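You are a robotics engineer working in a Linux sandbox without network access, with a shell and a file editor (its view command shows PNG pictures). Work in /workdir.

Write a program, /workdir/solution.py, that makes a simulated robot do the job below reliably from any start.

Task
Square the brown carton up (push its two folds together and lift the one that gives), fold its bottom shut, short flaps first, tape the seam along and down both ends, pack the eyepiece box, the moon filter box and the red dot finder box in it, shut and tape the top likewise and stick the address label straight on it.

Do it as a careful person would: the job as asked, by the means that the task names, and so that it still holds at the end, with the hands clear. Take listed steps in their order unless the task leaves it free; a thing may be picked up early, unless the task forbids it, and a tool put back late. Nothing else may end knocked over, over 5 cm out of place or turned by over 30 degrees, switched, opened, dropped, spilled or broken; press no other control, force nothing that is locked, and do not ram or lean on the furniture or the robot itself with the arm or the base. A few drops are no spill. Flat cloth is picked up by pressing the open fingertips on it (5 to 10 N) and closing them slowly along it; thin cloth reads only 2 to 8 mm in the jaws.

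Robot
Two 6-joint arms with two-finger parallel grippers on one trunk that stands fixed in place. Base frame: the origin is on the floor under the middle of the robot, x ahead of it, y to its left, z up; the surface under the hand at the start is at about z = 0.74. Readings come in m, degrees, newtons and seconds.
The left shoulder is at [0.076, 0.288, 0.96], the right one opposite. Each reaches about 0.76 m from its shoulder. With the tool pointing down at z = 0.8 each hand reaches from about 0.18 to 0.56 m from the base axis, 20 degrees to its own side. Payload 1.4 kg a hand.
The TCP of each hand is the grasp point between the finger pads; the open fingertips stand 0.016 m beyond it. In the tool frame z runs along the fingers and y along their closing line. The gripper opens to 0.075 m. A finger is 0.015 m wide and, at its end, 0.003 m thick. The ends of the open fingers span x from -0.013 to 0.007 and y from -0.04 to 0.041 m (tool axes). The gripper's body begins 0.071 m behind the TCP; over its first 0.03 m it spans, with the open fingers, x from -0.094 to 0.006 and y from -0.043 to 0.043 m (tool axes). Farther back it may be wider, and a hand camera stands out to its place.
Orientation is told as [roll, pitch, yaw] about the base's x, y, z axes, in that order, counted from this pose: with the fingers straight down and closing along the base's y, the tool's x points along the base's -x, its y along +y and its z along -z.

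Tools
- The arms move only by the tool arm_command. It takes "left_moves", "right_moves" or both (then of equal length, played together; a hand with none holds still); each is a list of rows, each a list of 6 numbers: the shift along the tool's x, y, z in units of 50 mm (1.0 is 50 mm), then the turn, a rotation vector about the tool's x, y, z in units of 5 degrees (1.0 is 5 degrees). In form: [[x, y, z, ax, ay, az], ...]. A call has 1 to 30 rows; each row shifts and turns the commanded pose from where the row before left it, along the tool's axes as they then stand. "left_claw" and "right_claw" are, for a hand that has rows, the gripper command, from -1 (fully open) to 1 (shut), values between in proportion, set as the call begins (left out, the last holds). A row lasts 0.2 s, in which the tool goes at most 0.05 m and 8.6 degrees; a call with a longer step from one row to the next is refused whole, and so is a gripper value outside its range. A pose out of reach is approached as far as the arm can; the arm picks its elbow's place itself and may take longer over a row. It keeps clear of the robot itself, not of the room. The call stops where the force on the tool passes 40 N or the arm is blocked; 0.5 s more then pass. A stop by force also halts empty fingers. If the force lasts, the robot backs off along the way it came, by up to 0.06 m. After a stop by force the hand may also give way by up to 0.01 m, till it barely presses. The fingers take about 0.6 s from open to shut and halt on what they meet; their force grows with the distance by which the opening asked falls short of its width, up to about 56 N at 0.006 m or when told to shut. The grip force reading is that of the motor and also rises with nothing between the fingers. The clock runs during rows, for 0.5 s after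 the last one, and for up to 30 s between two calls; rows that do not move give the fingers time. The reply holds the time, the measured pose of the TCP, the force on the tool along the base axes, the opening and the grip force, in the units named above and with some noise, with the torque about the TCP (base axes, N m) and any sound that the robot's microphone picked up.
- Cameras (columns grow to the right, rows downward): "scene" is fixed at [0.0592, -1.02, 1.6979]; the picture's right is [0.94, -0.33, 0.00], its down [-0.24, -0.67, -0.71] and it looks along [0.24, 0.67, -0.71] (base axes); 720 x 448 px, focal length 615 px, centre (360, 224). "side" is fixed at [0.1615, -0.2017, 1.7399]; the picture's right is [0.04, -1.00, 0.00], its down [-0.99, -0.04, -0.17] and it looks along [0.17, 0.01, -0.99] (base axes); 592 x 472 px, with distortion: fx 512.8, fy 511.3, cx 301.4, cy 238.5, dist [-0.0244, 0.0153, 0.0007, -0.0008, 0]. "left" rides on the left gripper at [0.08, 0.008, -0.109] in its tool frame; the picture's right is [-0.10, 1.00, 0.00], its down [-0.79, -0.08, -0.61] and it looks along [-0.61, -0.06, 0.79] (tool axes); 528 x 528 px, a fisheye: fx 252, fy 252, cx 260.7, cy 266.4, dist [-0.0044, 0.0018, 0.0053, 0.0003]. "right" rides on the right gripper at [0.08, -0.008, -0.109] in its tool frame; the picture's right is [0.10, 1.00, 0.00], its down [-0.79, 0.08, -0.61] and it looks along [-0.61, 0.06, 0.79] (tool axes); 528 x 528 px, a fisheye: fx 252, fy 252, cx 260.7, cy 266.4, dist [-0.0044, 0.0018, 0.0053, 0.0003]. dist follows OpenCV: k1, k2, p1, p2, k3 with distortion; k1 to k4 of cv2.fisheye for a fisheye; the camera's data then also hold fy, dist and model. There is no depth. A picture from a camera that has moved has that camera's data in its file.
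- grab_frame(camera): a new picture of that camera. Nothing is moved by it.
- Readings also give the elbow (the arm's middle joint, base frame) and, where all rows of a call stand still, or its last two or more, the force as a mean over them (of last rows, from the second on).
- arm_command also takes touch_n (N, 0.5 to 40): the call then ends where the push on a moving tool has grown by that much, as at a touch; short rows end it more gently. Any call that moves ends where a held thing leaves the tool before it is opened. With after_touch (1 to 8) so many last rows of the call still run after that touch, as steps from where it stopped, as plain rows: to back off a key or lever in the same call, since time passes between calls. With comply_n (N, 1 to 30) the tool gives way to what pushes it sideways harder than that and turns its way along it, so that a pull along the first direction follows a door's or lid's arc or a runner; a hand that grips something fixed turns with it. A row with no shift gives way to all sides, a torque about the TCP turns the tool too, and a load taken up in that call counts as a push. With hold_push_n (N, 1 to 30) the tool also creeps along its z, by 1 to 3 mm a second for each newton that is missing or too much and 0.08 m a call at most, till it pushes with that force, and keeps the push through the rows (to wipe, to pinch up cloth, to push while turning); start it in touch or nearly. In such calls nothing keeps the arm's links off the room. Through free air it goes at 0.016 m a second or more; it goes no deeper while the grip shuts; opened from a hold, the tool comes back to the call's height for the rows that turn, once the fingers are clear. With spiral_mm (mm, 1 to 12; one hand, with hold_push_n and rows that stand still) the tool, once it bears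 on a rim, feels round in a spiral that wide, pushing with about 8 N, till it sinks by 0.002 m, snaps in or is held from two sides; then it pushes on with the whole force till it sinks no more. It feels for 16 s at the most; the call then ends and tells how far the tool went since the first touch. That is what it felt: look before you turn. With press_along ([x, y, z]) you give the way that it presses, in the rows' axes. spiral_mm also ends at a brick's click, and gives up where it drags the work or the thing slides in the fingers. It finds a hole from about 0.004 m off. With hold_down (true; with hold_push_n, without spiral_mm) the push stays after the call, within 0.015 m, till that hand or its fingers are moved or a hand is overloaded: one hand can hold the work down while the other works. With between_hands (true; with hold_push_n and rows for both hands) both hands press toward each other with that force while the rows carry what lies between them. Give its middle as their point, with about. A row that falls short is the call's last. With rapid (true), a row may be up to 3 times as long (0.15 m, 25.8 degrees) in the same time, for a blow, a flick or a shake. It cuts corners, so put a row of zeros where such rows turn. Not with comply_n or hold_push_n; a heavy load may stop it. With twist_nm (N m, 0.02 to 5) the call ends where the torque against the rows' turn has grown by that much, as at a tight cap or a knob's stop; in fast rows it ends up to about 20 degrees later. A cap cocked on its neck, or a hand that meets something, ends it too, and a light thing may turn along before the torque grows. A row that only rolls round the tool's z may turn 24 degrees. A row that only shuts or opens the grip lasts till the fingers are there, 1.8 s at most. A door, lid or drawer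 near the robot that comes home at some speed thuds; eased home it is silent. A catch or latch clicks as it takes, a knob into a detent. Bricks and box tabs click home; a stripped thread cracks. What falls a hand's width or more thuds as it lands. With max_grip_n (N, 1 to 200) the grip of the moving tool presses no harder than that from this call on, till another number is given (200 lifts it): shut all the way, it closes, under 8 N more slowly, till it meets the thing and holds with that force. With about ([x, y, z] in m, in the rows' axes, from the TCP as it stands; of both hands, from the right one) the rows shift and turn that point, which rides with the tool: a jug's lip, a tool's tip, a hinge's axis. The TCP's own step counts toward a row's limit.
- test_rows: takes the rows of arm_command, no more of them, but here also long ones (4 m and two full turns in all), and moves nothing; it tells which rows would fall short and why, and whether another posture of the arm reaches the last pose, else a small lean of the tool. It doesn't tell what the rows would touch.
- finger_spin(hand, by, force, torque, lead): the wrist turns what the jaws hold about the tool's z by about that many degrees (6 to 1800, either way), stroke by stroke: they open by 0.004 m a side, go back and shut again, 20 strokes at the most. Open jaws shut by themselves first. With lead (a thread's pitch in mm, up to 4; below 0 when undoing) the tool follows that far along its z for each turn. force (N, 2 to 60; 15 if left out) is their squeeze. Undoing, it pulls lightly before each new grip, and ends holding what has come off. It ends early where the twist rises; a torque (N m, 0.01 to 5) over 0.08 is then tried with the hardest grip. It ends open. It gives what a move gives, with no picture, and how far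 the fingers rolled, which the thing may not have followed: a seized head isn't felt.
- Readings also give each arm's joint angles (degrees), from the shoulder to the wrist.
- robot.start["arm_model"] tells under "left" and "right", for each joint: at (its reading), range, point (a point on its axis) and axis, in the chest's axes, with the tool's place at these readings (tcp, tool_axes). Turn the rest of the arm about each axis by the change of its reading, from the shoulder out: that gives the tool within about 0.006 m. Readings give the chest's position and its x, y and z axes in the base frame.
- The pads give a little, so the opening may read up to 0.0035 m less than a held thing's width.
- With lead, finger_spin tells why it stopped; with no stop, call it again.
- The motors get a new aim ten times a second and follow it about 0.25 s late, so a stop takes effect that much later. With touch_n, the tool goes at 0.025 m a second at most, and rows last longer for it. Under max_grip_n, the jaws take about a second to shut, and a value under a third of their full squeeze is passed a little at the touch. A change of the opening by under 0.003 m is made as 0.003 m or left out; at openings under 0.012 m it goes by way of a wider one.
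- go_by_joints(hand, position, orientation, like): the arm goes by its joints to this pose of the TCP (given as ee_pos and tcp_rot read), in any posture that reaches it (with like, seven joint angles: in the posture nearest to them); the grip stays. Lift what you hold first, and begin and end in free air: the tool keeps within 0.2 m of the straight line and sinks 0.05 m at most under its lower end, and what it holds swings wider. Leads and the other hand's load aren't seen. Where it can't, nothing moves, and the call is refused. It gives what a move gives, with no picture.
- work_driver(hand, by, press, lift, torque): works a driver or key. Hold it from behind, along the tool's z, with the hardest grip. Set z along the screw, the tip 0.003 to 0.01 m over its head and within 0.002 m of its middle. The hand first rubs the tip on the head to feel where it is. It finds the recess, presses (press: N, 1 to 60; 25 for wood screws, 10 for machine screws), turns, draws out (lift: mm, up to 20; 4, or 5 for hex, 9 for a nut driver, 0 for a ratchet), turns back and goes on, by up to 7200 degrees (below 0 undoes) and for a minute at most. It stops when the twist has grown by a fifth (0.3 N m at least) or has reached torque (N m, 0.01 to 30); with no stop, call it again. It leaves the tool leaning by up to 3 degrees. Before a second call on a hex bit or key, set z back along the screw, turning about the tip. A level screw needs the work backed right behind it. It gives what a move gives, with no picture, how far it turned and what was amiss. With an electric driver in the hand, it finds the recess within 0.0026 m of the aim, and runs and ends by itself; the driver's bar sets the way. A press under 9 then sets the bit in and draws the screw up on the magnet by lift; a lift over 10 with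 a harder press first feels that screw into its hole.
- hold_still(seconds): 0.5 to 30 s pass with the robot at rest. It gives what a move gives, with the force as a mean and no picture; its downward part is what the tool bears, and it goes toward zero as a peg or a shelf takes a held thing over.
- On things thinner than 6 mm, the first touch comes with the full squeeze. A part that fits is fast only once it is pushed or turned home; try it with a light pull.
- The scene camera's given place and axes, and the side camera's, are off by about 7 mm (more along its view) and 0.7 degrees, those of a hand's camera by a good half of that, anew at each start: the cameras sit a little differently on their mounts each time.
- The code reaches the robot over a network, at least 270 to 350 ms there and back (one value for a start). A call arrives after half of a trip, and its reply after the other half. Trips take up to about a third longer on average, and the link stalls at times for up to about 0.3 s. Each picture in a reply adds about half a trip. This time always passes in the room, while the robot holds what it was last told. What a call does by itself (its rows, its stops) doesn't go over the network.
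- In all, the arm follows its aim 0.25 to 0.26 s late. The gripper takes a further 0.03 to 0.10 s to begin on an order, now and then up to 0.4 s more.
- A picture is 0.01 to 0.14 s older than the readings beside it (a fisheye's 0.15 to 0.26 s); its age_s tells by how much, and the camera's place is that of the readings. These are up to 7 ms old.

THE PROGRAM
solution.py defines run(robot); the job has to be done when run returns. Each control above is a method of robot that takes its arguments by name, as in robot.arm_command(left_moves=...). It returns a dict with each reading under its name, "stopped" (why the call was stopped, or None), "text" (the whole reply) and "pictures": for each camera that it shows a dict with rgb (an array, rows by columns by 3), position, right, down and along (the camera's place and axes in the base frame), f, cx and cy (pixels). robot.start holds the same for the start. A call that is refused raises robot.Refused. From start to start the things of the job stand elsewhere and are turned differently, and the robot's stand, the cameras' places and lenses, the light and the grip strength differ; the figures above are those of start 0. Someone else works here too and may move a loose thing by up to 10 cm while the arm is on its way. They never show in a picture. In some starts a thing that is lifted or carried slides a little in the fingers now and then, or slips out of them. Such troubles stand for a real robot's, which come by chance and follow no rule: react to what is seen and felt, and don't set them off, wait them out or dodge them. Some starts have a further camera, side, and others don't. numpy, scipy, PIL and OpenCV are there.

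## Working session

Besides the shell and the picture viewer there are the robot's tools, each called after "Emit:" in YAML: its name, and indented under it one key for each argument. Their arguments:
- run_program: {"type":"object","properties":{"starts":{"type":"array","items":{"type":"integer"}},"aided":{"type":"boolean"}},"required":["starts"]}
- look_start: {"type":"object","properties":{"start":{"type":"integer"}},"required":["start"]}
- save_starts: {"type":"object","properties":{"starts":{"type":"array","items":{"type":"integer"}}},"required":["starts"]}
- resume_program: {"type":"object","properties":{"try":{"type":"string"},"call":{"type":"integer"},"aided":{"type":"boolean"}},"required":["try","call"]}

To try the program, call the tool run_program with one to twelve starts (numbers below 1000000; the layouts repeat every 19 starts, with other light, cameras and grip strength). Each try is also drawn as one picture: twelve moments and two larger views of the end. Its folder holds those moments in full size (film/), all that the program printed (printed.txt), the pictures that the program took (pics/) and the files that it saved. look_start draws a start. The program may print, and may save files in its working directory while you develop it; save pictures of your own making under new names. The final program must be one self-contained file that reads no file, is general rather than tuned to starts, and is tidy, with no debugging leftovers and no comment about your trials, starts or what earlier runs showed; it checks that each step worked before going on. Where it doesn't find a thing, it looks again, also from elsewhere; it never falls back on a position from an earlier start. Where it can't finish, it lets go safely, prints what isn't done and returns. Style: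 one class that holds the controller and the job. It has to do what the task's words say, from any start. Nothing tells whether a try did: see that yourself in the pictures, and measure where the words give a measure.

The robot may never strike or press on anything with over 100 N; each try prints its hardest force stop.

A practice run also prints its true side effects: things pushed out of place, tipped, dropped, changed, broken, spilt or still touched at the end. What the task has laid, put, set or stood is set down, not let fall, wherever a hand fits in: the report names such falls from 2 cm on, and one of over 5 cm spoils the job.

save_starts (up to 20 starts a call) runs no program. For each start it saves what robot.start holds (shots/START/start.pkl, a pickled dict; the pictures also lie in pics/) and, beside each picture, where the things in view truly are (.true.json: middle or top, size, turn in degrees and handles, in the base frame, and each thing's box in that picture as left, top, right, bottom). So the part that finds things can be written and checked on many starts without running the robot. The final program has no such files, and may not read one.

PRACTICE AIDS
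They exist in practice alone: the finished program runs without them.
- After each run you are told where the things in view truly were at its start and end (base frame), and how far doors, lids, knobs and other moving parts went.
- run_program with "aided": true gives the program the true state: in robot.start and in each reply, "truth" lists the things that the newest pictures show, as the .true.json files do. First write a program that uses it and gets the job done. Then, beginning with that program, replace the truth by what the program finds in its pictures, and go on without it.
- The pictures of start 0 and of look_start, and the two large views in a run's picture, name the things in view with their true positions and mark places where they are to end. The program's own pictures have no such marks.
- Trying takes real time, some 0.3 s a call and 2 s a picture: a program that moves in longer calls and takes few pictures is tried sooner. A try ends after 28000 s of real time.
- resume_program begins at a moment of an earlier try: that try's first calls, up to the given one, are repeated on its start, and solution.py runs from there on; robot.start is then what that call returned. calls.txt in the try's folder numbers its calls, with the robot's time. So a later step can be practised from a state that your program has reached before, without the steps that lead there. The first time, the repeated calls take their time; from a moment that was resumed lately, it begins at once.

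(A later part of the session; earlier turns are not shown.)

```bash
cd /workdir && cat src/d_planning.py src/e_strokes.py
```

```text
# ---------------------------------------------------------------- planning

ZERO = np.zeros(3)
JOINT_TRAVEL = vec(0.45, 0.4, 0.3, 0.33, 0.33, 0.3)
FEASIBLE = 30

# The point to be at. With a way, the fingertips lead along it; work holds the boxes of the thing being worked on.
Step = namedtuple("Step", "point way force twist work", defaults=(None, ZERO, np.eye(3), ()))


def orientations(step, spins):
    """Orientations of the tool, evenly spread between straight down and level."""
    return np.concatenate([turn(heading(azimuth), lean) @ turn(Z, np.arange(0, 360, 360 / spins)) @ TOOL_DOWN
                           for lean in np.arange(0, 89, step)
                           for azimuth in np.linspace(0, 360, max(1, int(360 * sin(lean) / step)), endpoint=False)])


ANY = orientations(9, 24)


def apart(axes, other):
    """The angle between orientations."""
    return np.degrees(np.arccos(np.clip(((axes * other).sum((-1, -2)) - 1) / 2, -1, 1)))


def between_spheres(own, other):
    """For each of the own spheres the gap to the nearest of the others."""
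    (a, own_radii), (b, other_radii) = own, other
    a, b = np.float32(a), np.float32(b)
    squares = (a * a).sum(-1)[..., None] + (b * b).sum(-1)[..., None, :] - 2 * a @ np.swapaxes(b, -1, -2)
    return (np.sqrt(np.abs(squares)) - np.float32(other_radii)).min(-1) - own_radii


class Hand:
    """A hand with its opening and what it holds: a thing, given in the tool's frame, of some weight."""

    def __init__(self, name, calibration, width=0.0, held=None, weight=0.0):
        self.name, self.calibration, self.width, self.held, self.weight = name, calibration, width, held, weight
        self.tool = hand_spheres(name, width)
        if held:
            points = Outline(held, 0.03).of(held)[:, 0]
            self.tool = np.vstack([self.tool, np.c_[points, np.full(len(points), 0.002)]])

    def set(self, width, held=None, weight=0.0):
        return Hand(self.name, self.calibration, width, held, weight)

    def spheres(self, joints):
        return arm_spheres(self.name, joints, self.tool)

    def order(self, joints):
        """The readings to ask for, so that the joints truly stand so under the load."""
        if self.held:
            arm = forward(self.name, joints)
            joints = joints + levers(arm, arm.tcp + arm.axes @ self.held.centre) @ Z * self.weight / JOINT_STIFFNESS
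        return joints - self.calibration.offsets(self.name)


class Reach:
    """A hand that is to pass through steps, in one of the orientations offered, with a point of its tool."""

    def __init__(self, hand, steps, offered, dislike=0, at=ZERO, berth=0.012):
        self.hand, self.steps, self.offered, self.at, self.berth = hand, steps, offered, at, berth
        self.dislike = dislike + np.zeros(len(offered))
        self.axes, self.bias, self.cost = None, ZERO, np.inf

    def prefer(self, joints):
        """Prefers the orientations in which the first step is a short way from these joint angles."""
        way = norm((self.joints(self.steps[0], self.offered)[0] - joints) * JOINT_TRAVEL)
        self.dislike = self.dislike + np.nan_to_num(way / 0.6) ** 2

    def working_point(self, step, axes):
        return axes @ self.at if step.way is None else fingertip(axes, step.way, self.hand.width)

    def joints(self, step, axes=None):
        """The joint angles at the step, and those from which the soft joints give way to them under its force."""
        axes, point = step.twist @ (self.axes if axes is None else axes), step.point + self.bias
        joints = inverse(self.hand.name, point - self.working_point(step, axes), axes)
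        return joints, joints + levers(forward(self.hand.name, joints), point) @ step.force / JOINT_STIFFNESS

    def strain(self):
        """What each orientation costs by dislike, by nearness to the joints' limits and by giving way."""
        cost, fit = np.full(len(self.offered), np.inf), np.flatnonzero(self.dislike < FEASIBLE)
        room, lag = np.full(len(fit), 90.0), np.zeros(len(fit))
        for step in self.steps:
            joints, pushing = self.joints(step, self.offered[fit])
            order = self.hand.order(pushing)
            room = np.minimum(room, np.minimum(leeway(self.hand.order(joints)), leeway(order) + 3))
            lag = np.maximum(lag, norm(forward(self.hand.name, order).tcp - forward(self.hand.name, joints).tcp))
            fit, room, lag = fit[room > 4], room[room > 4], lag[room > 4]
        cost[fit] = self.dislike[fit] + (np.maximum(18 - room, 0) / 6) ** 2 + (np.maximum(lag - 0.085, 0) / 0.012) ** 2
        return cost

    def crowding(self, axes, boxes, others):
        """By how much the hand comes too near to the boxes, the work and the other arm, for each orientation."""
        worst = np.zeros(len(axes))
        for i in range(max(len(places) for places in [self.steps] + others)):
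            step = self.steps[min(i, len(self.steps) - 1)]
            centres, radii = spheres = self.hand.spheres(self.joints(step, axes)[0])
            berth = np.clip(0.13 * norm(centres - step.point) - 0.003, -0.003, self.berth)
            lack = berth + radii - distance(centres, boxes + list(step.work))
            for places in others:
                lack = np.maximum(lack, self.berth - between_spheres(spheres, places[min(i, len(places) - 1)]))
            worst = np.maximum(worst, lack.max(-1))
        return worst

    def choose(self, strain, boxes, others):
        order, best = np.argsort(strain), (FEASIBLE, None)
        for chunk in np.split(order, [8, 32, *range(96, len(order), 128)]):
            chunk = chunk[strain[chunk] < best[0] - 0.05]
            if len(chunk):
                cost = strain[chunk] + (self.crowding(self.offered[chunk], boxes, others) / 0.003) ** 2
                best = min(best, (cost.min(), self.offered[chunk[cost.argmin()]]), key=lambda pair: pair[0])
        return best


def plan(reaches, boxes, parked=()):
    """Gives each reach its orientation and returns the cost, which is infinite if they cannot be done."""
    strains, least = {reach: reach.strain() for reach in reaches}, np.inf
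    for order in itertools.permutations(reaches):
        others, choices = [[spheres] for spheres in parked], {}
        for reach in order:
            cost, axes = reach.choose(strains[reach], boxes, others)
            if axes is None:
                break
            choices[reach] = cost, axes
            others.append([reach.hand.spheres(reach.joints(step, axes)[0]) for step in reach.steps])
        if not choices:
            break
        if len(choices) == len(reaches) and sum(cost for cost, _ in choices.values()) < least:
            least = sum(cost for cost, _ in choices.values())
            for reach in reaches:
                reach.cost, reach.axes = choices[reach]
    return least


def resampled(path, count):
    lengths = np.r_[0, np.cumsum(norm(np.diff(path, axis=0) * JOINT_TRAVEL) + 1e-9)]
    return np.transpose([np.interp(np.linspace(0, lengths[-1], count), lengths, joint) for joint in np.transpose(path)])


def route(hand, start, goal, boxes, other, berth):
    """Joint angles that lead the hand through free air from start to goal, or None."""
    def gaps(joints):
        centres, radii = spheres = hand.spheres(joints)
        return centres, np.minimum(distance(centres, boxes) - radii, between_spheres(spheres, other))

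    def free(joints):
        centres, gap = gaps(joints)
        needed = np.min([0.1 * norm(centres - place) + room - 0.004 for place, room in ends], 0)
        return (gap > np.minimum(needed, berth)).all(-1)

    ends, nodes, chance = [gaps(start), gaps(goal)], [], np.random.default_rng(0)
    for arm in (forward(hand.name, start), forward(hand.name, goal)):
        for back, up in ((0.04, 0), (0.09, 0), (0, 0.05), (0, 0.11), (0, 0.18), (0.05, 0.05), (0.07, 0.12)):
            nodes.append(inverse(hand.name, arm.tcp - back * arm.axes[:, 2] + up * Z, arm.axes))
    high = [nodes[3], nodes[10], start, goal, inverse(hand.name, vec(0.3, 0.3 * SIDE[hand.name], 1.05), TOOL_DOWN)]
    high = np.array([node for node in high if np.isfinite(node).all()])
    scatter = chance.dirichlet(np.full(len(high), 0.5), 120) @ high + chance.normal(0, 0.2, (120, 6))
    nodes = np.vstack([nodes, scatter])
    nodes = nodes[leeway(hand.order(nodes)) > 3]
    nodes = np.vstack([start, goal, nodes[free(nodes)][:60]])
    lengths, checked = norm((nodes[:, None] - nodes) * JOINT_TRAVEL) + 0.03, set()
    while len(checked) < 400:
        before, path = dijkstra(lengths, indices=1, return_predecessors=True)[1], [0]
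        if before[0] < 0:
            break
        while path[-1] != 1:
            path.append(before[path[-1]])
        for edge in zip(path, path[1:]):
            if edge not in checked:
                checked.add(edge)
                if not free(np.linspace(*nodes[list(edge)], int(lengths[edge] / 0.018) + 2)).all():
                    lengths[edge] = lengths[edge[::-1]] = np.inf
                    break
        else:
            return nodes[path]
    return None


# ---------------------------------------------------------------- what the hands do to the carton

CORNER, FLAPS = 6, 7
FAR, LEFT_END, NEAR, RIGHT_END = range(4)
GROUND = TABLE + PLY
STANDING, RESTING = TABLE + HINGE[0] + FLAP, TABLE + HINGE[0] + PLY


def lying(carton, corner):
    """The carton on its long wall, with that wall where it is and the next one at this angle."""
    def rise(angle):
        return WIDTH / 2 * (heading(carton.yaw) * cos(angle) + Z * sin(angle))

    return carton.changed([0, 1, 2, CORNER], [*(carton.centre + rise(corner) - rise(carton.state[CORNER])), corner])


def folds(carton):
    """The middles of the fold that stays on the table and of the opposite one, which rises."""
    diagonal = carton.axes @ (LENGTH / 2 * X + WIDTH / 2 * heading(carton.state[CORNER]))
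    return carton.centre - diagonal, carton.centre + diagonal


def flaps_at(carton, flaps, angle):
    return carton.changed([FLAPS + flap for flap in flaps], angle)


def leaning(about, angles, axes):
    """Each of the orientations, turned by each of the angles."""
    return (turn(about, np.array(angles, float))[:, None] @ axes).reshape(-1, 3, 3)


BOTH_WAYS = leaning(Z, (0, 180), TOOL_DOWN)


def dragging(hands, carton, target):
    """Two fingertips press on the flat carton and draw it to the target."""
    reaches = []
    for name, along in ((LEFT, -0.1), (RIGHT, 0.11)):
        start, end = (each.centre + along * heading(each.yaw) + 0.005 * Z for each in (carton, target))
        steps = [Step(start + 0.03 * Z, -Z), Step(start, -Z), Step(start, -Z, -6 * Z),
                 Step(end, -Z, -6 * Z + 2 * unit(end - start)), Step(end, -Z), Step(end + 0.03 * Z, -Z)]
        reaches.append(Reach(hands[name].set(0), steps, ANY, ((1 + ANY[:, 2, 2]) / 0.15) ** 2))
    return reaches


def squaring(hands, carton):
    """One fingertip on the table stops the low fold, the other pushes the opposite fold towards it and lifts it."""
    along, (low, high) = heading(carton.yaw), folds(carton)
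    steps = {name: [Step(point * (X + Y) + SIDE[name] * -0.02 * along + (TABLE + up) * Z, -Z) for up in (0.03, 0)]
             for name, point in ((LEFT, low), (RIGHT, high))}
    for corner, force in ((3, 24), (12, 24), (45, 10), (110, 4)):
        opened = lying(carton, corner)
        high = folds(opened)[1]
        push = force * unit(high - low)
        steps[LEFT].append(Step(low, along, push - 2 * Z, work=lying(carton, 90).boxes if corner > 90 else ()))
        steps[RIGHT].append(Step(high - 0.008 * Z, -along, -push))
    across, pitches = np.cross(Z, along), np.arange(-16, 17, 4)
    reaches = []
    for name, lean in ((LEFT, -30), (RIGHT, 6)):
        offered = leaning(along, pitches, turn(across, lean) @ turn(Z, carton.yaw + 90) @ BOTH_WAYS)
        reaches.append(Reach(hands[name].set(0), steps[name], offered, np.repeat(pitches / 8, 2) ** 2, berth=0.008))
    return reaches


def overbending(hand, carton):
    """A fingertip on the upper wall takes the lying carton far past square, from where it springs back."""
    along, steps = heading(carton.yaw), []
    for corner, up, pull, press in ((carton.state[CORNER], 0.03, 0, 0), (carton.state[CORNER], 0, 0, 0),
                                    (carton.state[CORNER], 0, 1, 4), (80, 0, 4, 5), (95, 0, 4, 6), (110, 0, 2, 7),
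                                    (125, 0, 0, 6), (138, 0, 0, 5), (120, 0, 0, 0), (100, 0, 0, 0), (80, 0.03, 0, 0)):
        point = folds(lying(carton, corner))[1] - 0.045 * along + (PLY + up) * Z
        steps.append(Step(point, -Z, -pull * along - press * Z))
    return Reach(hand.set(0), steps, ANY, ((1 + ANY[:, 2, 2]) / 0.1) ** 2)


def squeezing(hands, cartons, pivot, follow, force):
    """Two fingertips take the carton by its short walls, between which it is free to swing, and carry it along."""
    reaches, count = [], len(cartons)
    for name in HANDS:
        side, steps, dislike = np.sign(cartons[0].axes[1, 0]) * SIDE[name], [], 0
        for carton, gap, push in zip(cartons[:1] * 2 + cartons + cartons[-1:], [0.025] + [0] * (count + 1) + [0.025],
                                     [0, 0] + [force] * (count - 1) + [2, 0]):
            centre, _, axes = carton.boxes[LEFT_END if side > 0 else RIGHT_END]
            inward, twist = axes[:, 1], turn(Z, follow * wrapped(carton.yaw - cartons[0].yaw))
            face = centre + axes @ vec(side * pivot[1], -PLY / 2, pivot[2])
            steps.append(Step(face - gap * inward, inward, push * (0.1 * Z - side * carton.axes[:, 0]), twist,
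                              [Box(face + 0.1 * inward, vec(0.17, 0.1, 0.17), axes)]))
            slant = np.abs(inward @ twist @ ANY)  # Only a corner of the fingertip lets the carton swing.
            dislike = np.maximum(dislike, (np.maximum(vec(0.25, 0.4, 0.6) - slant, 0) ** 2).sum(1) / 0.08 ** 2)
        reaches.append(Reach(hands[name].set(0), steps, ANY, dislike))
    return reaches


class Fold(Reach):
    """A fingertip that folds an upper flap from where it stands to a goal, some way aside of its middle."""

    def __init__(self, hand, carton, flap, goal, radius, aside=0.0):
        self.carton, self.flap, self.goal, self.radius, self.aside = carton, flap, goal, radius, aside
        self.start = carton.state[FLAPS + flap]
        steps = [self.step(self.start, gap=0.02)] + [self.step(angle) for angle in np.linspace(self.start + 15, goal, 4)]
        super().__init__(hand.set(0), steps, ANY, berth=0.008)

    def step(self, angle, gap=0.0):
        boxes = flaps_at(self.carton, [self.flap], angle).boxes
        centre, _, axes = boxes[4 + self.flap]
        point = centre + axes @ vec(self.aside * np.interp(angle, (40, 110), (1, 0.5)), PLY / 2 + gap, self.radius - FLAP / 2)
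        force = np.interp(angle, (0, 15, 45, 80), (0.5, 6, 6, 3)) if self.start < 20 else 2.5
        return Step(point, -axes[:, 1], -axes[:, 1] * force * (gap == 0), work=boxes)

    def angle(self, point):
        """The flap's angle when the fingertip is at the point."""
        centre, _, axes = flaps_at(self.carton, [self.flap], 0).boxes[4 + self.flap]
        _, out, up = (point - centre) @ axes + vec(0, PLY / 2, FLAP / 2)
        return np.degrees(np.arctan2(-out, up) + PLY / self.radius)


def tucking(hands, carton, pusher, flap, held, aside):
    """One hand pinches a long flap, the other folds a short flap in, pushing near the wall that is held."""
    toward = 1 if (held - flap) % 4 == 1 else -1
    centre, _, axes = carton.boxes[4 + held]
    steps = [Step(centre + axes @ vec(0.035 * toward, 0, up), work=carton.boxes) for up in (0.06, 0.018)]
    offered = leaning(axes[:, 1], range(-70, 71, 7), turn(Z, carton.yaw) @ BOTH_WAYS)
    return [Fold(hands[pusher], carton, flap, 110, 0.062, aside * toward), Reach(hands[OTHER[pusher]].set(0.045), steps, offered)]


def folding(hands, carton, flaps, goal, radius):
    """The two hands fold opposite flaps in together, so that their pushes cancel."""
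    return [Fold(hands[name], carton, flap, goal, radius) for name, flap in zip(HANDS, flaps)]


# ---------------------------------------------------------------- what the hands do with the tape gun and the goods

GUN_WEIGHT, HANDLE, ROLLER_RADIUS = 4.5, 0.022, 0.012
TAPING_GRIP = vec(-0.05, -0.018, -0.005), turn(Y, -10) @ BOTH_WAYS[1]
TURNING_GRIP = vec(-0.085, -0.018, -0.005), BOTH_WAYS[0]
END, TOP = LENGTH / 2 + PLY + ROLLER_RADIUS, HINGE[0] + PLY + ROLLER_RADIUS


def in_tool(thing, tcp, axes):
    return thing.posed((thing.centre - tcp) @ axes, axes.T @ thing.axes)


def at_gun(hand, guns, grip):
    """Down to the handle of the gun where it lies first, and up from there and from each further place."""
    steps = [Step(gun.centre + gun.axes @ grip[0] + up * Z, twist=gun.axes, work=gun.boxes) for gun in guns for up in (0.08, 0)]
    return Reach(hand.set(0.052), steps, grip[1][None])


def roller_step(carton, along, up, tilt, push=0.0, press=0.0):
    """The gun's roller along the seam from the middle and above the top; the gun leans forward by the tilt."""
    seam, level = heading(carton.yaw), turn(Z, carton.yaw)
    return Step(carton.centre + along * seam + (TOP + up) * Z, None, push * seam - press * Z,
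                level @ turn(Y, tilt) @ np.column_stack([-Z, -X, Y]))


def taping(hands, carton):
    """The gun's way up the first end and on, with the other hand on both flaps; then the rest, with it beside the seam."""
    gun = hands[RIGHT]
    if not gun.held:
        gun = gun.set(HANDLE, in_tool(Thing(gun_parts, ZERO), *TAPING_GRIP), GUN_WEIGHT)

    def rolling(*steps):
        return Reach(gun, [roller_step(carton, *step) for step in steps], gun.held.axes.T[None],
                     at=gun.held.centre + gun.held.axes @ ROLLER)

    level, shut = turn(Z, carton.yaw), carton.changed(slice(FLAPS, FLAPS + 4), 90).boxes
    astride, beside = (carton.centre + level @ vec(x, y, HINGE[0] + PLY) for x, y in ((0.055, 0), (0.01, -0.042)))
    waiting = Step(beside + level @ vec(0, -0.06, 0.04), -Z)
    return ([rolling((-END - 0.025, -0.07, -10), (-END, -0.07, -10, 6), (-END, -0.02, -10, 6), (-0.04, 0, 0, 1, 7)),
             Reach(hands[LEFT].set(0.063), [Step(astride + 0.07 * Z, -Z), Step(astride, -Z, -14 * Z, work=shut)],
                   leaning(level[:, 1], range(-60, 61, 6), level @ BOTH_WAYS))],
            [rolling((-0.04, 0, 0, 1, 7), (0.02, 0, 20, 1, 7), (0.075, 0, 42, 1, 7), (0.075, 0, 42, 1, 7), (END, 0, 42),
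                     (END, -0.075, 42, -5), (END, -0.07, 22, -4), (END + 0.025, -0.06, 30), (END + 0.025, 0.03, 20)),
             Reach(hands[LEFT].set(0), [waiting] * 3 + [Step(beside + 0.02 * Z, -Z), Step(beside, -Z, -13 * Z, work=shut)], ANY)])


def packing(hand, box, target, work):
    """Ways to take the box by its upper sides and to lower it to the target, among the boxes of the work."""
    size, pitches = box.state[6:], np.arange(-40, 41, 5)
    offered = leaning(X, pitches, turn(Z, 90) @ BOTH_WAYS)
    for along, flip in itertools.product(np.linspace(-1, 1, 5) * (size[1] / 2 - 0.012), (0, 180)):
        end, grip = target.changed(3, target.yaw + flip), vec(0, along, size[2] / 2 - 0.015)
        steps = [Step(each.centre + each.axes @ grip + up * Z, -Z, twist=each.axes, work=boxes)
                 for each, up, boxes in ((box, 0.06, ()), (box, 0, ()), (end, 0.09, work), (end, 0.003, work))]
        yield Reach(hand.set(size[0] + 0.008), steps, offered, np.repeat(pitches / 30, 2) ** 2 + (along / 0.03) ** 2, berth=0.008)
```

```bash
cd /workdir && cat src/f_control.py src/g_job.py
```

```text
# ---------------------------------------------------------------- the controller and the job

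FAST, STEADY, GENTLE = 0.24, 0.09, 0.045
JOINT_FRICTION = np.radians([0.22, 0.55, 0.55, 0.45, 0.4, 0.4])
SURVEY = (((0.33, 0.2, 1.02), (0, -10, 0)), ((0.42, 0.25, 0.96), (0, 0, 0)), ((0.4, 0.15, 1.0), (-40, -20, 0)),
          ((0.38, 0.1, 1.0), (-30, -15, 20)), ((0.4, 0.1, 1.0), (-85, -45, 0)))
SIDES = {LEFT: vec(-0.3, 1, 1.1), RIGHT: vec(0.1, -1, 1.1)}
OTHER_SIDES = {LEFT: vec(-0.6, 0.5, 1.3), RIGHT: vec(-0.7, -0.6, 1.2)}
ON_TABLE = vec(0.01, 0.01, 0, 5)


class Unfinished(Exception):
    """A step that could not be done."""


class Job:
    def __init__(self, robot):
        self.robot, self.reading = robot, robot.start
        self.calibration = Calibration()
        self.hands = {name: Hand(name, self.calibration, OPEN) for name in HANDS}
        self.aim = {name: self.read_joints(name) for name in HANDS}
        self.play = {name: np.zeros(6) for name in HANDS}
        self.things = {"table": Thing(table_parts, (0.15, 0, TABLE))}
        self.scene_eye = vec(*robot.start["pictures"]["scene"]["position"])

    # ------------------------------------------------------------ moving

    def call(self, control, **arguments):
        try:
            self.reading = getattr(self.robot, control)(**arguments)
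        except self.robot.Refused as refusal:
            raise Unfinished(f"the robot refused {control}: {refusal}") from refusal
        return self.reading

    def read_joints(self, name):
        axes = Rotation.from_euler("xyz", self.reading[f"{name}_tcp_rot"], degrees=True).as_matrix() @ TOOL_DOWN
        return inverse(name, vec(*self.reading[f"{name}_ee_pos"]), axes)

    def joints(self, name):
        return self.read_joints(name) + self.calibration.offsets(name)

    def arm(self, name):
        return forward(name, self.joints(name))

    def spheres(self, name):
        return self.hands[name].spheres(self.joints(name))

    def boxes(self, *but):
        return [MOUNT] + [box for name, thing in self.things.items() if name not in but for box in thing.boxes]

    def move(self, paths, speed=FAST, rest=0, **options):
        """Leads the tools straight from one set of joint angles to the next. Returns whether nothing stopped them."""
        poses, aims = {}, {}
        for name, path in paths.items():
            aims[name] = [self.aim[name]]
            for order in self.hands[name].order(np.array(path)):
                change = order - aims[name][-1] + self.play[name]
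                self.play[name] = np.clip(self.play[name] + 2 * change, -JOINT_FRICTION, JOINT_FRICTION)
                aims[name].append(order + self.play[name])
            if not np.isfinite(aims[name]).all():
                raise Unfinished(f"a place is out of the {name} hand's reach")
            poses[name] = forward(name, np.array(aims[name]))
        spin = min(42, 15 + 150 * speed)
        times = np.max([np.maximum(norm(np.diff(arm.tcp, axis=0)) / speed, apart(arm.axes[1:], arm.axes[:-1]) / spin)
                        for arm in poses.values()], 0)
        times = np.r_[0, np.cumsum(times + 1e-6)]
        ticks = np.r_[np.linspace(0, times[-1], int(times[-1] / 0.2) + 2), [times[-1]] * rest]
        rows = {}
        for name, arm in poses.items():
            tcp, axes = interp1d(times, arm.tcp, axis=0)(ticks), Slerp(times, Rotation.from_matrix(arm.axes))(ticks)
            rows[name] = np.hstack([axes[:-1].inv().apply(np.diff(tcp, axis=0)) / 0.05,
                                    (axes[:-1].inv() * axes[1:]).as_rotvec(degrees=True) / 5])
            self.aim[name] = aims[name][-1]
        for first in range(0, len(ticks) - 1, 30):
            moves = {f"{name}_moves": rows[name][first:first + 30].tolist() for name in paths}
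            claws = {f"{name}_claw": 1 if self.hands[name].held else 1 - 2 * self.hands[name].width / OPEN for name in paths}
            reply = self.call("arm_command", **moves, **claws, **options)
            if reply["stopped"] or "out of reach" in reply["text"]:
                self.aim.update({name: self.read_joints(name) for name in (HANDS if reply["stopped"] else paths)})
                return False
        return True

    def routes(self, goals):
        """Moves that bring the hands to their goals through free air: together if they can, else one by one."""
        boxes = self.boxes()
        for berth, order in itertools.product((0.025, 0.008), itertools.permutations(goals)):
            now, paths = {name: self.joints(name) for name in HANDS}, {}
            for name in order:
                other = OTHER[name]
                path = route(self.hands[name], now[name], goals[name], boxes, self.hands[other].spheres(now[other]), berth)
                if path is None:
                    break
                paths[name], now[name] = resampled(path, 30), goals[name]
            else:
                if len(paths) == 2:
                    gaps = between_spheres(*(self.hands[name].spheres(path) for name, path in paths.items())).min(1)
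                    if gaps.min() > min(0.03, gaps[0] - 0.003, gaps[-1] - 0.003):
                        return [paths]
                return [{name: path} for name, path in paths.items()]
        raise Unfinished("no free way was found for the hands")

    def travel(self, goals, rest=0):
        for _ in range(3):
            if all(self.move({name: path[1:] for name, path in paths.items()}, rest=rest) for paths in self.routes(goals)):
                return
        raise Unfinished("the hands were stopped on their way")

    def plan(self, *reaches, but=(), beside=False):
        """Plans the reaches among all things but the named ones and, if asked, beside the other hand as it stands."""
        parked = [self.spheres(OTHER[reaches[0].hand.name])] if beside else []
        for reach in reaches:
            reach.prefer(self.joints(reach.hand.name))
        return plan(reaches, self.boxes(*but), parked)

    def begin(self, *reaches, rest=0):
        """Brings the hands of planned reaches to their first steps."""
        if any(reach.axes is None for reach in reaches):
            raise Unfinished("the hands cannot get at the work")
        self.hands.update({reach.hand.name: reach.hand for reach in reaches})
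        self.travel({reach.hand.name: reach.joints(reach.steps[0])[0] for reach in reaches}, rest)

    def where(self, reach, step):
        """Where the point is that the hand is to bring to the step."""
        arm = self.arm(reach.hand.name)
        return arm.tcp + reach.working_point(step, arm.axes)

    def follow(self, steps, speed=GENTLE, gain=0.0, rest=0, **options):
        """Takes each reach through its steps; with a gain, makes up for that share of the miss from then on."""
        done = self.move({reach.hand.name: [reach.joints(step)[1] for step in path] for reach, path in steps.items()},
                         speed, rest, **options)
        for reach, path in steps.items():
            reach.bias = np.clip(reach.bias + gain * (path[-1].point - self.where(reach, path[-1])), -0.03, 0.03)
        return done

    def settle(self, steps, speed=GENTLE, within=0.0025):
        """Brings each reach exactly to its step in free air."""
        for _ in range(3):
            self.follow({reach: [step] for reach, step in steps.items()}, speed, gain=0.8)
            if all(norm(step.point - self.where(reach, step)) < within for reach, step in steps.items()):
                return

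    # ------------------------------------------------------------ looking

    def view(self, camera, reply=None):
        reply = reply or self.call("grab_frame", camera=camera)
        view = View(camera, reply["pictures"][camera], self.read_joints(camera) if camera in HANDS else None)
        view.readings = {name: (self.hands[name], self.read_joints(name)) for name in HANDS}
        return view

    def sight(self, views):
        sight = Sight(views, self.calibration)
        for view in sight.views:
            spheres = [hand.spheres(joints + self.calibration.offsets(name)) for name, (hand, joints) in view.readings.items()]
            view.mask(*(np.concatenate(column) for column in zip(*spheres)))
        return sight

    def look(self, target, sides=SIDES, away=0.21):
        """Pictures of the target from the fixed camera and from the hands, as nearly as can be from the given sides."""
        at, reaches = vec(0.04, 0, away), []
        for name, side in sides.items():
            toward = ANY @ unit(vec(0.08, 0, -0.109) - at)
            reaches.append(Reach(self.hands[name], [Step(target)], ANY, 12 * (1 - toward @ unit(side)), at, 0.03))
            reaches[-1].prefer(self.joints(name))
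        line = Rotation.align_vectors([self.scene_eye - target], [X])[0].as_matrix()
        parked = [self.spheres(name) for name in HANDS if name not in sides]
        for clear in ([Box(target + 0.3 * line[:, 0], vec(0.3, 0.04, 0.04), line)], []):
            if plan(reaches, self.boxes() + clear, parked) < FEASIBLE:
                self.begin(*reaches, rest=1)
                break
        return self.glance(sides)

    def glance(self, names=HANDS):
        return self.sight([self.view(camera) for camera in (*names, "scene")])

    def find_things(self, sight):
        """Each thing as the pictures show it, with the share of its outline that was found."""
        found = {name: self.find_box(sight, name) for name in GOODS}
        red = sight.spot("red", 0.03, (0.15, -0.7, 0.79), (0.7, -0.25, 0.79))
        for name, guess, spans in (
                ("board", Thing(solid, found["moon filter box"][0].centre * (X + Y) + (TABLE + BOARD[2] / 2) * Z,
                                found["eyepiece box"][0].yaw, shape=BOARD), (0.016, 0.016, 10)),
                ("gun", Thing(gun_parts, (red[0] + 0.03, red[1], TABLE + 0.029), colour="red"), (0.11, 0.06, 30)),
                ("feeder", Thing(feeder_parts, (0.55, 0.18, TABLE + 0.075), -90, colour="white"), (0.15, 0.18, 45)),
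                ("sign", Thing(sign_parts, (0.65, -0.15, TABLE), colour="white"), (0.15, 0.2, 0)),
                ("carton", Thing(carton_parts, (0.42, -0.2, GROUND + 0.0026), -80, 0, 90, [2] + [0] * 8), (0.15, 0.15, 30))):
            found[name] = sight.locate(guess, spans, ON_TABLE, [box for thing, _ in found.values() for box in thing.boxes])
        return found

    @staticmethod
    def find_box(sight, name):
        size, colour = GOODS[name]
        z = TABLE + BOARD[2] + size[2] / 2
        place = sight.spot(colour, 0.02, (0.15, -0.15, z), (0.65, 0.5, z))
        return sight.locate(Thing(solid, place, shape=size, colour=colour), (0.016, 0.016, 90), ON_TABLE, count=2)

    def survey(self):
        """Looks at the table from several places, finds all things and calibrates the arms by what they saw."""
        for shift in (ZERO, vec(-0.04, 0.03, 0.04)):
            views = []
            for position, (yaw, pitch, roll) in SURVEY:
                self.travel({name: inverse(name, (position + shift) * vec(1, side, 1) + 0.07 * (side - 1) * Y,
                                           turn(Z, side * yaw) @ turn(Y, pitch) @ turn(X, side * roll) @ TOOL_DOWN)
                             for name, side in SIDE.items()}, rest=1)
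                views += [self.view(name) for name in HANDS]
            for name in HANDS:
                self.calibration.learn_mounting([view for view in views if view.name == name])
            sight = self.sight(views + [self.view("scene")])
            sight.tie()
            found = self.find_things(sight)
            things, scores = sight.fit([thing for thing, _ in found.values()], [ON_TABLE] * len(found),
                                       reaches=(8, 6, 4, 3, 2, 2), keep=True)
            self.scores = dict(zip(found, scores))
            if min(scores) > 0.4:
                sight.teach(self.calibration)
                self.things.update(zip(found, things))
                self.things["table"] = Thing(table_parts, (self.things["sign"].centre[0] - 0.385, 0, TABLE))
                self.gun_home = self.things["gun"]
                return
        raise Unfinished("not all things were found on the table")

    def track(self, *guesses, scans=(), sight=None):
        """Finds the carton as the one of the guesses that fits best; scans holds (index, values) for unsure angles."""
        others = self.boxes("carton", "table")
        for spans, sides in (((0.03, 0.03, 12), SIDES), ((0.13, 0.13, 45), OTHER_SIDES)):
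            sight, fits = sight or self.look(guesses[0].centre + 0.03 * Z, sides), []
            for guess in guesses:
                carton = sight.locate(guess, spans, ON_TABLE, others, count=2)[0]
                spread = np.r_[ON_TABLE, 0, 0, 3, [3] * 8]
                for index, values in scans:
                    carton = sight.scan(carton, index, values, others)
                if carton.state[5] and carton.state[CORNER] < 15:
                    spread = ON_TABLE
                elif carton.state[5]:
                    spread[2] = 0.003
                (carton,), (score,) = sight.fit([carton], [spread], others)
                fits.append((score, carton))
            score, carton = max(fits, key=lambda fit: fit[0])
            self.scores = [fit[0] for fit in fits]
            if score > 0.4:
                self.carton = carton
                return
            sight = None
        raise Unfinished("the carton was lost from sight")

    @property
    def carton(self):
        return self.things["carton"]

    @carton.setter
    def carton(self, carton):
        self.things["carton"] = carton

    # ------------------------------------------------------------ choosing places

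    def room(self, thing, *but):
        """The gap between the thing and the nearest other one, the table apart."""
        return distance(Outline(thing, 0.02).of(thing)[:, 0], self.boxes("table", *but)).min()

    def inside_edge(self, thing, along, across):
        """How far the given extent of the thing, along and across its yaw, stays from the table's front edge."""
        return thing.centre[0] - abs(along * cos(thing.yaw)) - abs(across * sin(thing.yaw)) - self.things["table"].centre[0]

    @staticmethod
    def cheapest(options, rate, most=25):
        """Of (cost, option) pairs, the option that costs least once what rate gives for it is added."""
        best = (np.inf, None)
        for count, (cost, option) in enumerate(sorted(options, key=lambda pair: pair[0])):
            if cost > best[0] - 0.5 or count >= most * (1 if best[1] else 4):
                break
            best = min(best, (cost + rate(option), option), key=lambda pair: pair[0])
        if best[1] is None:
            raise Unfinished("there is no place where the hands can get at the work")
        return best[1]

    def best_way(self, ways, but=("carton",), beside=False):
        """The cheapest of several lists of reaches, planned."""
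        return self.cheapest([(0, way) for way in ways], lambda way: self.plan(*way, but=but, beside=beside))

    def place_to_square(self):
        carton, options, boxes = self.carton, [], self.boxes("carton")
        for x, y, yaw in itertools.product(np.arange(-0.12, 0.13, 0.03), np.arange(-0.03, 0.17, 0.015), range(-30, 31, 10)):
            there = carton.changed([0, 1, 3], carton.state[[0, 1, 3]] + (x, y, yaw))
            if abs(there.yaw + 85) < 25 and self.inside_edge(there, 0.18, 0.05) > 0.02:
                moved = np.hypot(x, y) + abs(yaw) * 0.002
                options.append((moved / 0.05 + 2 * (moved > 0.001) + ((there.yaw + 88) / 15) ** 2, there))

        def rate(there):
            room = min(self.room(each, "carton") for each in (there, lying(there, 135)))
            return plan(squaring(self.hands, there), boxes) + (min(room, 0.02) - 0.02) ** 2 / 0.008 ** 2 if room > 0.002 else np.inf

        return self.cheapest(options, rate, 300)

    def station(self, height):
        """A place for the standing carton where its seam can be taped and its flaps be folded."""
        options, boxes = [], self.boxes("carton")
        for x, y, yaw in itertools.product(np.arange(0.36, 0.56, 0.02), np.arange(-0.2, -0.01, 0.02), range(120, 141, 5)):
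            carton = Thing(carton_parts, (x, y, height), yaw, shape=[90] + [0] * 8)
            if self.inside_edge(carton, 0.11, 0.08) > 0.01:
                lack = max(0.07 - self.room(carton, "carton"), 0)
                options.append(((lack / 0.02) ** 2 + ((yaw - 139 - 100 * y) / 6) ** 2 + ((x - 0.42) / 0.06) ** 2
                                + ((yaw - 125) / 15) ** 2, carton))
        return self.cheapest(options, lambda carton: sum(plan(way, boxes) for way in taping(self.hands, carton)), 12)

    # ------------------------------------------------------------ squaring the carton and standing it up

    def drag(self, target):
        reaches = dragging(self.hands, self.carton, target)
        self.plan(*reaches, but=["carton"])
        self.begin(*reaches)
        self.follow({reach: reach.steps[1:3] for reach in reaches})
        self.follow({reach: reach.steps[3:] for reach in reaches}, STEADY)
        self.track(target)

    def push_folds(self, force):
        """Pushes the flat carton's folds together and lifts one. Returns the left hand's reach if the carton opened."""
        stop, lifter = reaches = squaring(self.hands, self.carton)
        self.plan(*reaches, but=["carton"])
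        self.begin(*reaches)
        along, (low, high) = heading(self.carton.yaw), folds(self.carton)
        self.settle({reach: reach.steps[0] for reach in reaches})
        self.follow({reach: [reach.steps[1]._replace(force=-1.5 * Z)] for reach in reaches}, 0.035)
        tips = {stop: self.where(stop, stop.steps[2]), lifter: self.where(lifter, lifter.steps[2])}
        self.follow({stop: [Step(tips[stop] + 0.02 * along, along, 4 * along - Z)],
                     lifter: [Step(tips[lifter] - 0.02 * along + 0.002 * Z, -along, -4 * along)]})
        for reach in reaches:
            tips[reach], reach.bias = self.where(reach, reach.steps[2]), ZERO

        def lift(*stages):
            steps = {stop: [], lifter: []}
            for corner, push in stages:
                point = tips[lifter] + folds(lying(self.carton, corner))[1] - high
                way = unit(point - tips[stop])
                steps[stop].append(Step(tips[stop], along, push * way - 2 * Z))
                steps[lifter].append(Step(point, -along, -push * way + 0.4 * Z))
            self.follow(steps, 0.07)
            return norm(self.where(lifter, lifter.steps[2]) - self.where(stop, stop.steps[2]))

        flat = lift((2, 12))
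        for stage in self.STAGES: lift(stage)
        opened = lift((22, 18), (32, 13), (45, 10)) < flat - 0.012
        if opened:
            lift((60, 6), (75, 4), (90, 3), (102, 3), (113, 3))
            lift((100, 1), (85, 0), (70, 0), (55, 0), (45, 0))
        else:
            lift((25, 8), (10, 6), (2, 4), (2, 0))
        self.follow({lifter: [Step(self.where(lifter, lifter.steps[2]) + 0.02 * along + 0.03 * Z, -along)]}, STEADY)
        self.carton = lying(self.carton, 65) if opened else self.carton
        return stop if opened else None

    def overbend(self, stop):
        """Takes the walls far past square while the left fingertip keeps the carton from sliding."""
        reach, along = overbending(self.hands[RIGHT], self.carton), heading(self.carton.yaw)
        self.plan(reach, but=["carton"], beside=True)
        self.begin(reach)
        tip = self.where(stop, stop.steps[2])
        self.follow({reach: reach.steps[1:3], stop: [Step(tip, along, along - 2 * Z)] * 2})
        self.follow({reach: reach.steps[3:6], stop: [Step(tip, along, 3 * along - 2 * Z)] * 3}, 0.07)
        self.follow({stop: [Step(tip - 0.015 * along + 0.012 * Z, along), Step(tip - 0.12 * along + 0.15 * Z, along)]}, 0.15)
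        self.follow({reach: reach.steps[6:]}, STEADY)
        self.carton = lying(self.carton, 82)

    def square(self):
        for force in (24, 28, 28, 30):
            for _ in range(3):
                target = self.place_to_square()
                if np.allclose(target.state, self.carton.state):
                    break
                self.drag(target)
            stop = self.push_folds(force)
            if stop:
                self.overbend(stop)
                self.track(self.carton)
                return
            self.track(self.carton)
        raise Unfinished("the carton did not open")

    def swing(self, cartons, pivot, force):
        """Carries the carton, hanging between two fingertips, through these poses and lets go."""
        reaches = self.best_way([squeezing(self.hands, cartons, pivot, follow, force) for follow in (1, 0.7, 0.4)])
        self.begin(*reaches)
        self.settle({reach: reach.steps[0] for reach in reaches})
        self.follow({reach: reach.steps[1:3] for reach in reaches})
        self.follow({reach: reach.steps[3:-3] for reach in reaches}, 0.07, rest=4)
        self.follow({reach: reach.steps[-3:] for reach in reaches})

    def stand_up(self):
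        station, pivot = self.station(STANDING), vec(0, 0, 0.04)
        start = self.carton
        end = station.changed([3, CORNER], (station.yaw - 180, start.state[CORNER]))
        lifted = end.changed([0, 1, 2, 3], (*(start.centre + 0.01 * start.axes[:, 2])[:2], STANDING + 0.035, start.yaw))
        self.swing([start, lifted, end.changed(2, STANDING + 0.035), end.changed(2, STANDING + 0.02), end.changed(2, STANDING + 0.003)],
                   pivot, 4)
        self.carton = end.changed(3, station.yaw)
        self.track(self.carton, scans=[(CORNER, range(70, 111, 3))])

    # ------------------------------------------------------------ flaps

    def bend(self, *folds):
        """Takes the fingertips round with their flaps, never far ahead of them, and back."""
        angle = min(fold.start for fold in folds)
        goal, lead = folds[0].goal, angle - 8
        for _ in range(18):
            lead = min(lead + 16, angle + 20, goal)
            steps = {fold: [fold.step(lead)] for fold in folds}
            if not self.follow(steps, 0.06, gain=0.6):
                break
            angle = min(fold.angle(self.where(fold, steps[fold][0])) for fold in folds)
            if angle > goal - 4:
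                break
        for fold in folds:
            fold.bias = ZERO
        self.follow({fold: [fold.step(back, 0.003) for back in np.linspace(angle, 0.4 * angle, 5)] for fold in folds}, STEADY)
        self.carton = flaps_at(self.carton, [fold.flap for fold in folds], 0.55 * angle)

    def tuck(self, options, aside):
        """Folds one short flap of the loose carton while the other hand holds a long flap."""
        fold, holder = self.best_way([tucking(self.hands, self.carton, name, flap, held, aside)
                                      for flap, held in options for name in HANDS])
        self.begin(fold, holder)
        self.settle({holder: holder.steps[1], fold: fold.steps[0]})
        self.grip(holder.hand.set(0), 25)
        self.bend(fold)
        self.grip(holder.hand)
        self.follow({holder: holder.steps[:1]}, STEADY)
        self.track(self.carton, scans=[(FLAPS + fold.flap, range(0, 90, 4))])

    def grip(self, hand, force=200):
        """Opens or shuts a hand where it stands and returns the opening that it reaches."""
        self.hands[hand.name] = hand
        claw = 1 if hand.held else 1 - 2 * hand.width / OPEN
        self.call("arm_command", **{f"{hand.name}_moves": [[0] * 6] * 4, f"{hand.name}_claw": claw}, max_grip_n=force)
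        return self.reading[f"{hand.name}_grip_width"]

    def fold_both(self, flaps, goal, radius):
        folds = self.best_way([folding(self.hands, self.carton, order, goal, radius) for order in (flaps, flaps[::-1])])
        self.begin(*folds)
        self.settle({fold: fold.steps[0] for fold in folds})
        self.bend(*folds)
        self.track(self.carton, scans=[(FLAPS + flap, range(0, 96, 4)) for flap in flaps])

    def fold_short_flaps(self):
        shear = ((LEFT_END, FAR), (RIGHT_END, NEAR)) if self.carton.state[CORNER] < 90 else ((LEFT_END, NEAR), (RIGHT_END, FAR))
        self.tuck(shear, 0.058)
        standing = min((LEFT_END, RIGHT_END), key=lambda flap: self.carton.state[FLAPS + flap])
        self.tuck(((standing, FAR), (standing, NEAR)), 0.025)
        self.fold_both((LEFT_END, RIGHT_END), 146, 0.055)

    def fold_long_flaps(self):
        self.fold_both((FAR, NEAR), 88, 0.06)
```

```bash
cd /workdir && cat dev/devjob.py dev/fake.py dev/build.py; cat solution.py; cat /tmp/k.py
```

```text
"""Development wrapper: logging, saved views, checkpoints."""
import sys, os, pickle, time, json
sys.path.insert(0,'/workdir/dev')
from job import *
np.set_printoptions(precision=3,suppress=True,linewidth=200)
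def mm(v,k=1000): return ','.join(f'{x*k:.0f}' for x in np.ravel(v))
class Dev(Job):
    def __init__(s,robot):
        s.fake=type(robot).__name__=='Fake'; s.n=0; s.T={}; s.last={}; s.t0=time.process_time(); s.w0=time.time(); s.stage=None
        s.resumed=robot.start.get('time',1)>0.01 and os.path.exists('/workdir/dev/resume.txt')
        if s.resumed:
            tr,n=open('/workdir/dev/resume.txt').read().split(); s.__dict__.update(pickle.load(open(f'/workdir/runs/{tr}/state{n}.pkl','rb'))); s.robot=robot; s.last={}
            s.fake=type(robot).__name__=='Fake'; s.t0=time.process_time(); s.w0=time.time()
            if 'left_ee_pos' in robot.start: s.reading=robot.start
        else: super().__init__(robot)
        s.take(s.reading); s.changes()
    def take(s,r):
        s.seen=[]
        for t in r.get('truth') or []: k=t['name'].replace('brown carton ',''); s.T[k]=t; s.seen.append(k)
    def call(s,control,**k):
        r=super().call(control,**k); s.n+=1; s.take(r)
        if not s.fake:
            with open('log.pkl','ab') as f: pickle.dump((s.n,control,dict(s.aim),{k:v for k,v in r.items() if k!='pictures'}),f)
            if control=='arm_command':
                s.note(s.state(),False)
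                for l in r['text'].split('\n'):
                    if not l.startswith(('time','left_','right_','chest','left joints allow','right joints allow','stops so far')): s.note('     > '+l[:200],'rip' not in l)
        return r
    def note(s,txt,show=True):
        if show and not getattr(s,'quiet',0): print(txt)
        if not s.fake:
            with open('trace.txt','a') as f: f.write(txt+'\n')
    def state(s):
        o=f'[{s.n}] {s.reading["time"]:.0f} {sys._getframe(4).f_code.co_name[:6]}'
        for h in HANDS:
            a=s.arm(h); e=forward(h,s.read_joints(h)).tcp-forward(h,s.aim[h]).tcp
            o+=f' |{h[0]} {mm(a.tcp)} e{mm(e)} F{mm(s.reading[h+"_force"],1)} w{s.reading[h+"_grip_width"]*1000:.0f}'
        return o+' '+s.changes()
    def changes(s):
        o=[]
        for k in s.seen:
            t=s.T[k]
            if k in('inside','back wall') or 'centre' not in t: continue
            v=(round(t['now']),) if 'now' in t else (*[round(x*1000) for x in t['centre']],round(t.get('yaw',0)),t.get('tilt',0))
            n='W' if k.endswith('wall') else (k[0]+k.split()[1][0].upper() if 'now' in t else {'brown carton':'C','red tape gun':'G'}.get(k,k[:5]))
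            key=n if n=='W' else k
            if key not in s.last: s.last[key]=v
            if max(abs(a-b) for a,b in zip(v,s.last[key]))>1: o.append(n+'='+','.join(map(str,v))); s.last[key]=v
        return ' '.join(o)
    def view(s,camera,reply=None):
        v=super().view(camera,reply)
        if not s.fake:
            os.makedirs('my',exist_ok=True); p=dict((reply or s.reading)['pictures'][camera]); cv2.imwrite(f'my/{s.n:03d}_{camera}.png',p.pop('rgb')[...,::-1])
            pickle.dump((p,v.joints,v.readings,{k:s.T[k] for k in s.seen},s.things),open(f'my/{s.n:03d}_{camera}.pkl','wb'))
        return v
    def mark(s,stage):
        s.stage=stage; s.note(f'== {s.n} {stage} t={s.reading["time"]:.0f} cpu={time.process_time()-s.t0:.0f} wall={time.time()-s.w0:.0f}')
        if not s.fake: pickle.dump({k:({a:b for a,b in v.items() if a!='pictures'} if k=='reading' else v) for k,v in s.__dict__.items() if k!='robot'},open(f'state{s.n}.pkl','wb'))
    STAGES=[(8,16),(10,20),(12,24),(12,28)]
    def truth_carton(s):
        """centre, yaw and angles from the aided truth"""
        T=s.T; g=lambda k:vec(*T[k]['centre']); c=(g('brown carton')+g('back wall'))/2
        return c,T['brown carton']['yaw'],T['left wall']['now']
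    def track(s,*g,**k):
        if s.fake:
            if not k.get('sight'): s.look(g[0].centre+.03*Z)
            s.carton=g[0]; return
        try: super().track(*g,**k)
        finally:
            try:
                c,yaw,W=s.truth_carton(); t=s.carton; fl={k[0]+k.split()[1][0].upper():round(v['now']) for k,v in s.T.items() if 'flap' in k and abs(v['now'])>4}
                s.note(f'  track {s.n} sc{mm(s.scores,100)} at {mm(t.centre)} y{t.yaw:.0f} err {mm(t.centre-c)} y{wrapped(t.yaw-yaw,180):.1f} W{t.state[6]:.0f}/{W:.0f} fl {mm(t.state[7:11],1)} {fl} guess {mm(t.centre-g[0].centre)} y{t.yaw-g[0].yaw:.0f}')
            except Exception as e: s.note(f'  track ? {e!r}')
    def survey(s):
        if s.fake: s.things.update(pickle.load(open('/workdir/dev/layouts.pkl','rb'))[s.robot.n%19]); s.gun_home=s.things['gun']; return
        try: super().survey()
        finally:
            o=f'  survey sc{mm(list(s.scores.values()),100)}'
            for k,n in(('eyepiece box',)*2,('gun','red tape gun'),('feeder','address label')):
                if n in s.T and k in s.things: o+=f' {k[:3]} {mm(s.things[k].centre[:2]-s.T[n]["centre"][:2])} y{wrapped(s.things[k].yaw-s.T[n]["yaw"],180):.0f}'
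            if 'carton' in s.things: o+=f' car {mm((s.carton.centre-s.truth_carton()[0])[:2])} sign {mm(s.things["sign"].centre[:2])}'
            s.note(o)
    def begin(s,*reaches,rest=0):
        if not rest:
            d=lambda r:'-' if r.axes is None else f'{r.hand.name[0]}{r.cost:.1f}/t{np.degrees(np.arccos(-r.axes[2,2])):.0f}a{np.degrees(np.arctan2(-r.axes[1,2],-r.axes[0,2])):.0f}c{np.degrees(np.arctan2(r.axes[1,0],r.axes[0,0])):.0f}'
            s.note(f'  {s.n} {sys._getframe(1).f_code.co_name} '+' '.join(map(d,reaches)),s.fake or max(r.cost for r in reaches)>5)
        super().begin(*reaches,rest=rest)
    def steps(s,names):
        for n in names[names.index(s.stage)+1 if s.stage in names else 0:]:
            try: getattr(s,n)()
            except Unfinished as e: s.note(f'UNFINISHED {n}: {e}'); return False
            s.mark(n)
        return True
"""Kinematic stand-in for the robot."""
import sys,pickle,glob,json; sys.path.insert(0,'/workdir/dev')
from job import *
class Fake:
    class Refused(Exception): pass
    def __init__(s,n):
        s.n=n; s.start=pickle.load(open(f'/workdir/shots/{n%19}/start.pkl','rb')); s.pics=s.start['pictures']; s.r=dict(s.start); s.rows=0; s.calls=0
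        s.P={h:(vec(*s.r[h+'_ee_pos']),Rotation.from_euler('xyz',s.r[h+'_tcp_rot'],degrees=True).as_matrix()@TOOL_DOWN) for h in HANDS}
    def rep(s):
        r=dict(s.r); r['pictures']={}; r['stopped']=None; r['text']=''
        for h,(p,R) in s.P.items(): r[h+'_ee_pos']=list(p); r[h+'_tcp_rot']=list(Rotation.from_matrix(R@TOOL_DOWN).as_euler('xyz',degrees=True))
        return r
    def arm_command(s,**k):
        for h in HANDS:
            rows=k.get(h+'_moves',[]); assert len(rows)<=30
            for row in rows:
                p,R=s.P[h]; row=np.array(row); m=3 if k.get('rapid') else 1; assert norm(row[:3])<=1.0001*m and norm(row[3:])*5<=8.6*m,row
                s.P[h]=(p+R@row[:3]*.05,R@Rotation.from_rotvec(np.radians(row[3:]*5)).as_matrix())
            if h+'_claw' in k: assert -1<=k[h+'_claw']<=1; s.r[h+'_grip_width']=(1-k[h+'_claw'])*OPEN/2
        s.r['time']+=0.85+0.2*max(len(k.get(h+'_moves',[])) for h in s.P); s.calls+=1
        return s.rep()
    def hold_still(s,seconds): s.r['time']+=seconds; return s.rep()
    def grab_frame(s,camera): s.r['time']+=.5; r=s.rep(); r['pictures']={camera:s.pics[camera]}; return r
import glob,sys
def build(out='/workdir/dev/job.py'):
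    open(out,'w').write(''.join(open(f).read() for f in sorted(glob.glob('/workdir/src/*.py'))))
if __name__=='__main__': build(*sys.argv[1:])
import sys; sys.path.insert(0,'/workdir/dev')
from devjob import *
def run(robot):
    j=Dev(robot); j.survey(); j.mark('surveyed')
import sys; sys.path.insert(0,'/workdir/dev')
from fake import *; from devjob import *
for n in map(int,sys.argv[1:]):
    print('LAYOUT',n); j=Dev(Fake(n)); j.survey(); t0=time.time(); c=j.place_to_square(); print(mm(j.carton.centre),j.carton.yaw.round(),'->',mm(c.centre),c.yaw.round(),round(plan(squaring(j.hands,c),j.boxes('carton')),1),round(time.time()-t0,1),end=' ')
    for z in(STANDING,RESTING): t0=time.time(); c=j.station(z); print('| station',mm(c.centre),c.yaw,round(j.room(c,'carton'),3),round(sum(plan(w,j.boxes('carton')) for w in taping(j.hands,c)),1),round(time.time()-t0,1),end=' ')
    print()
```

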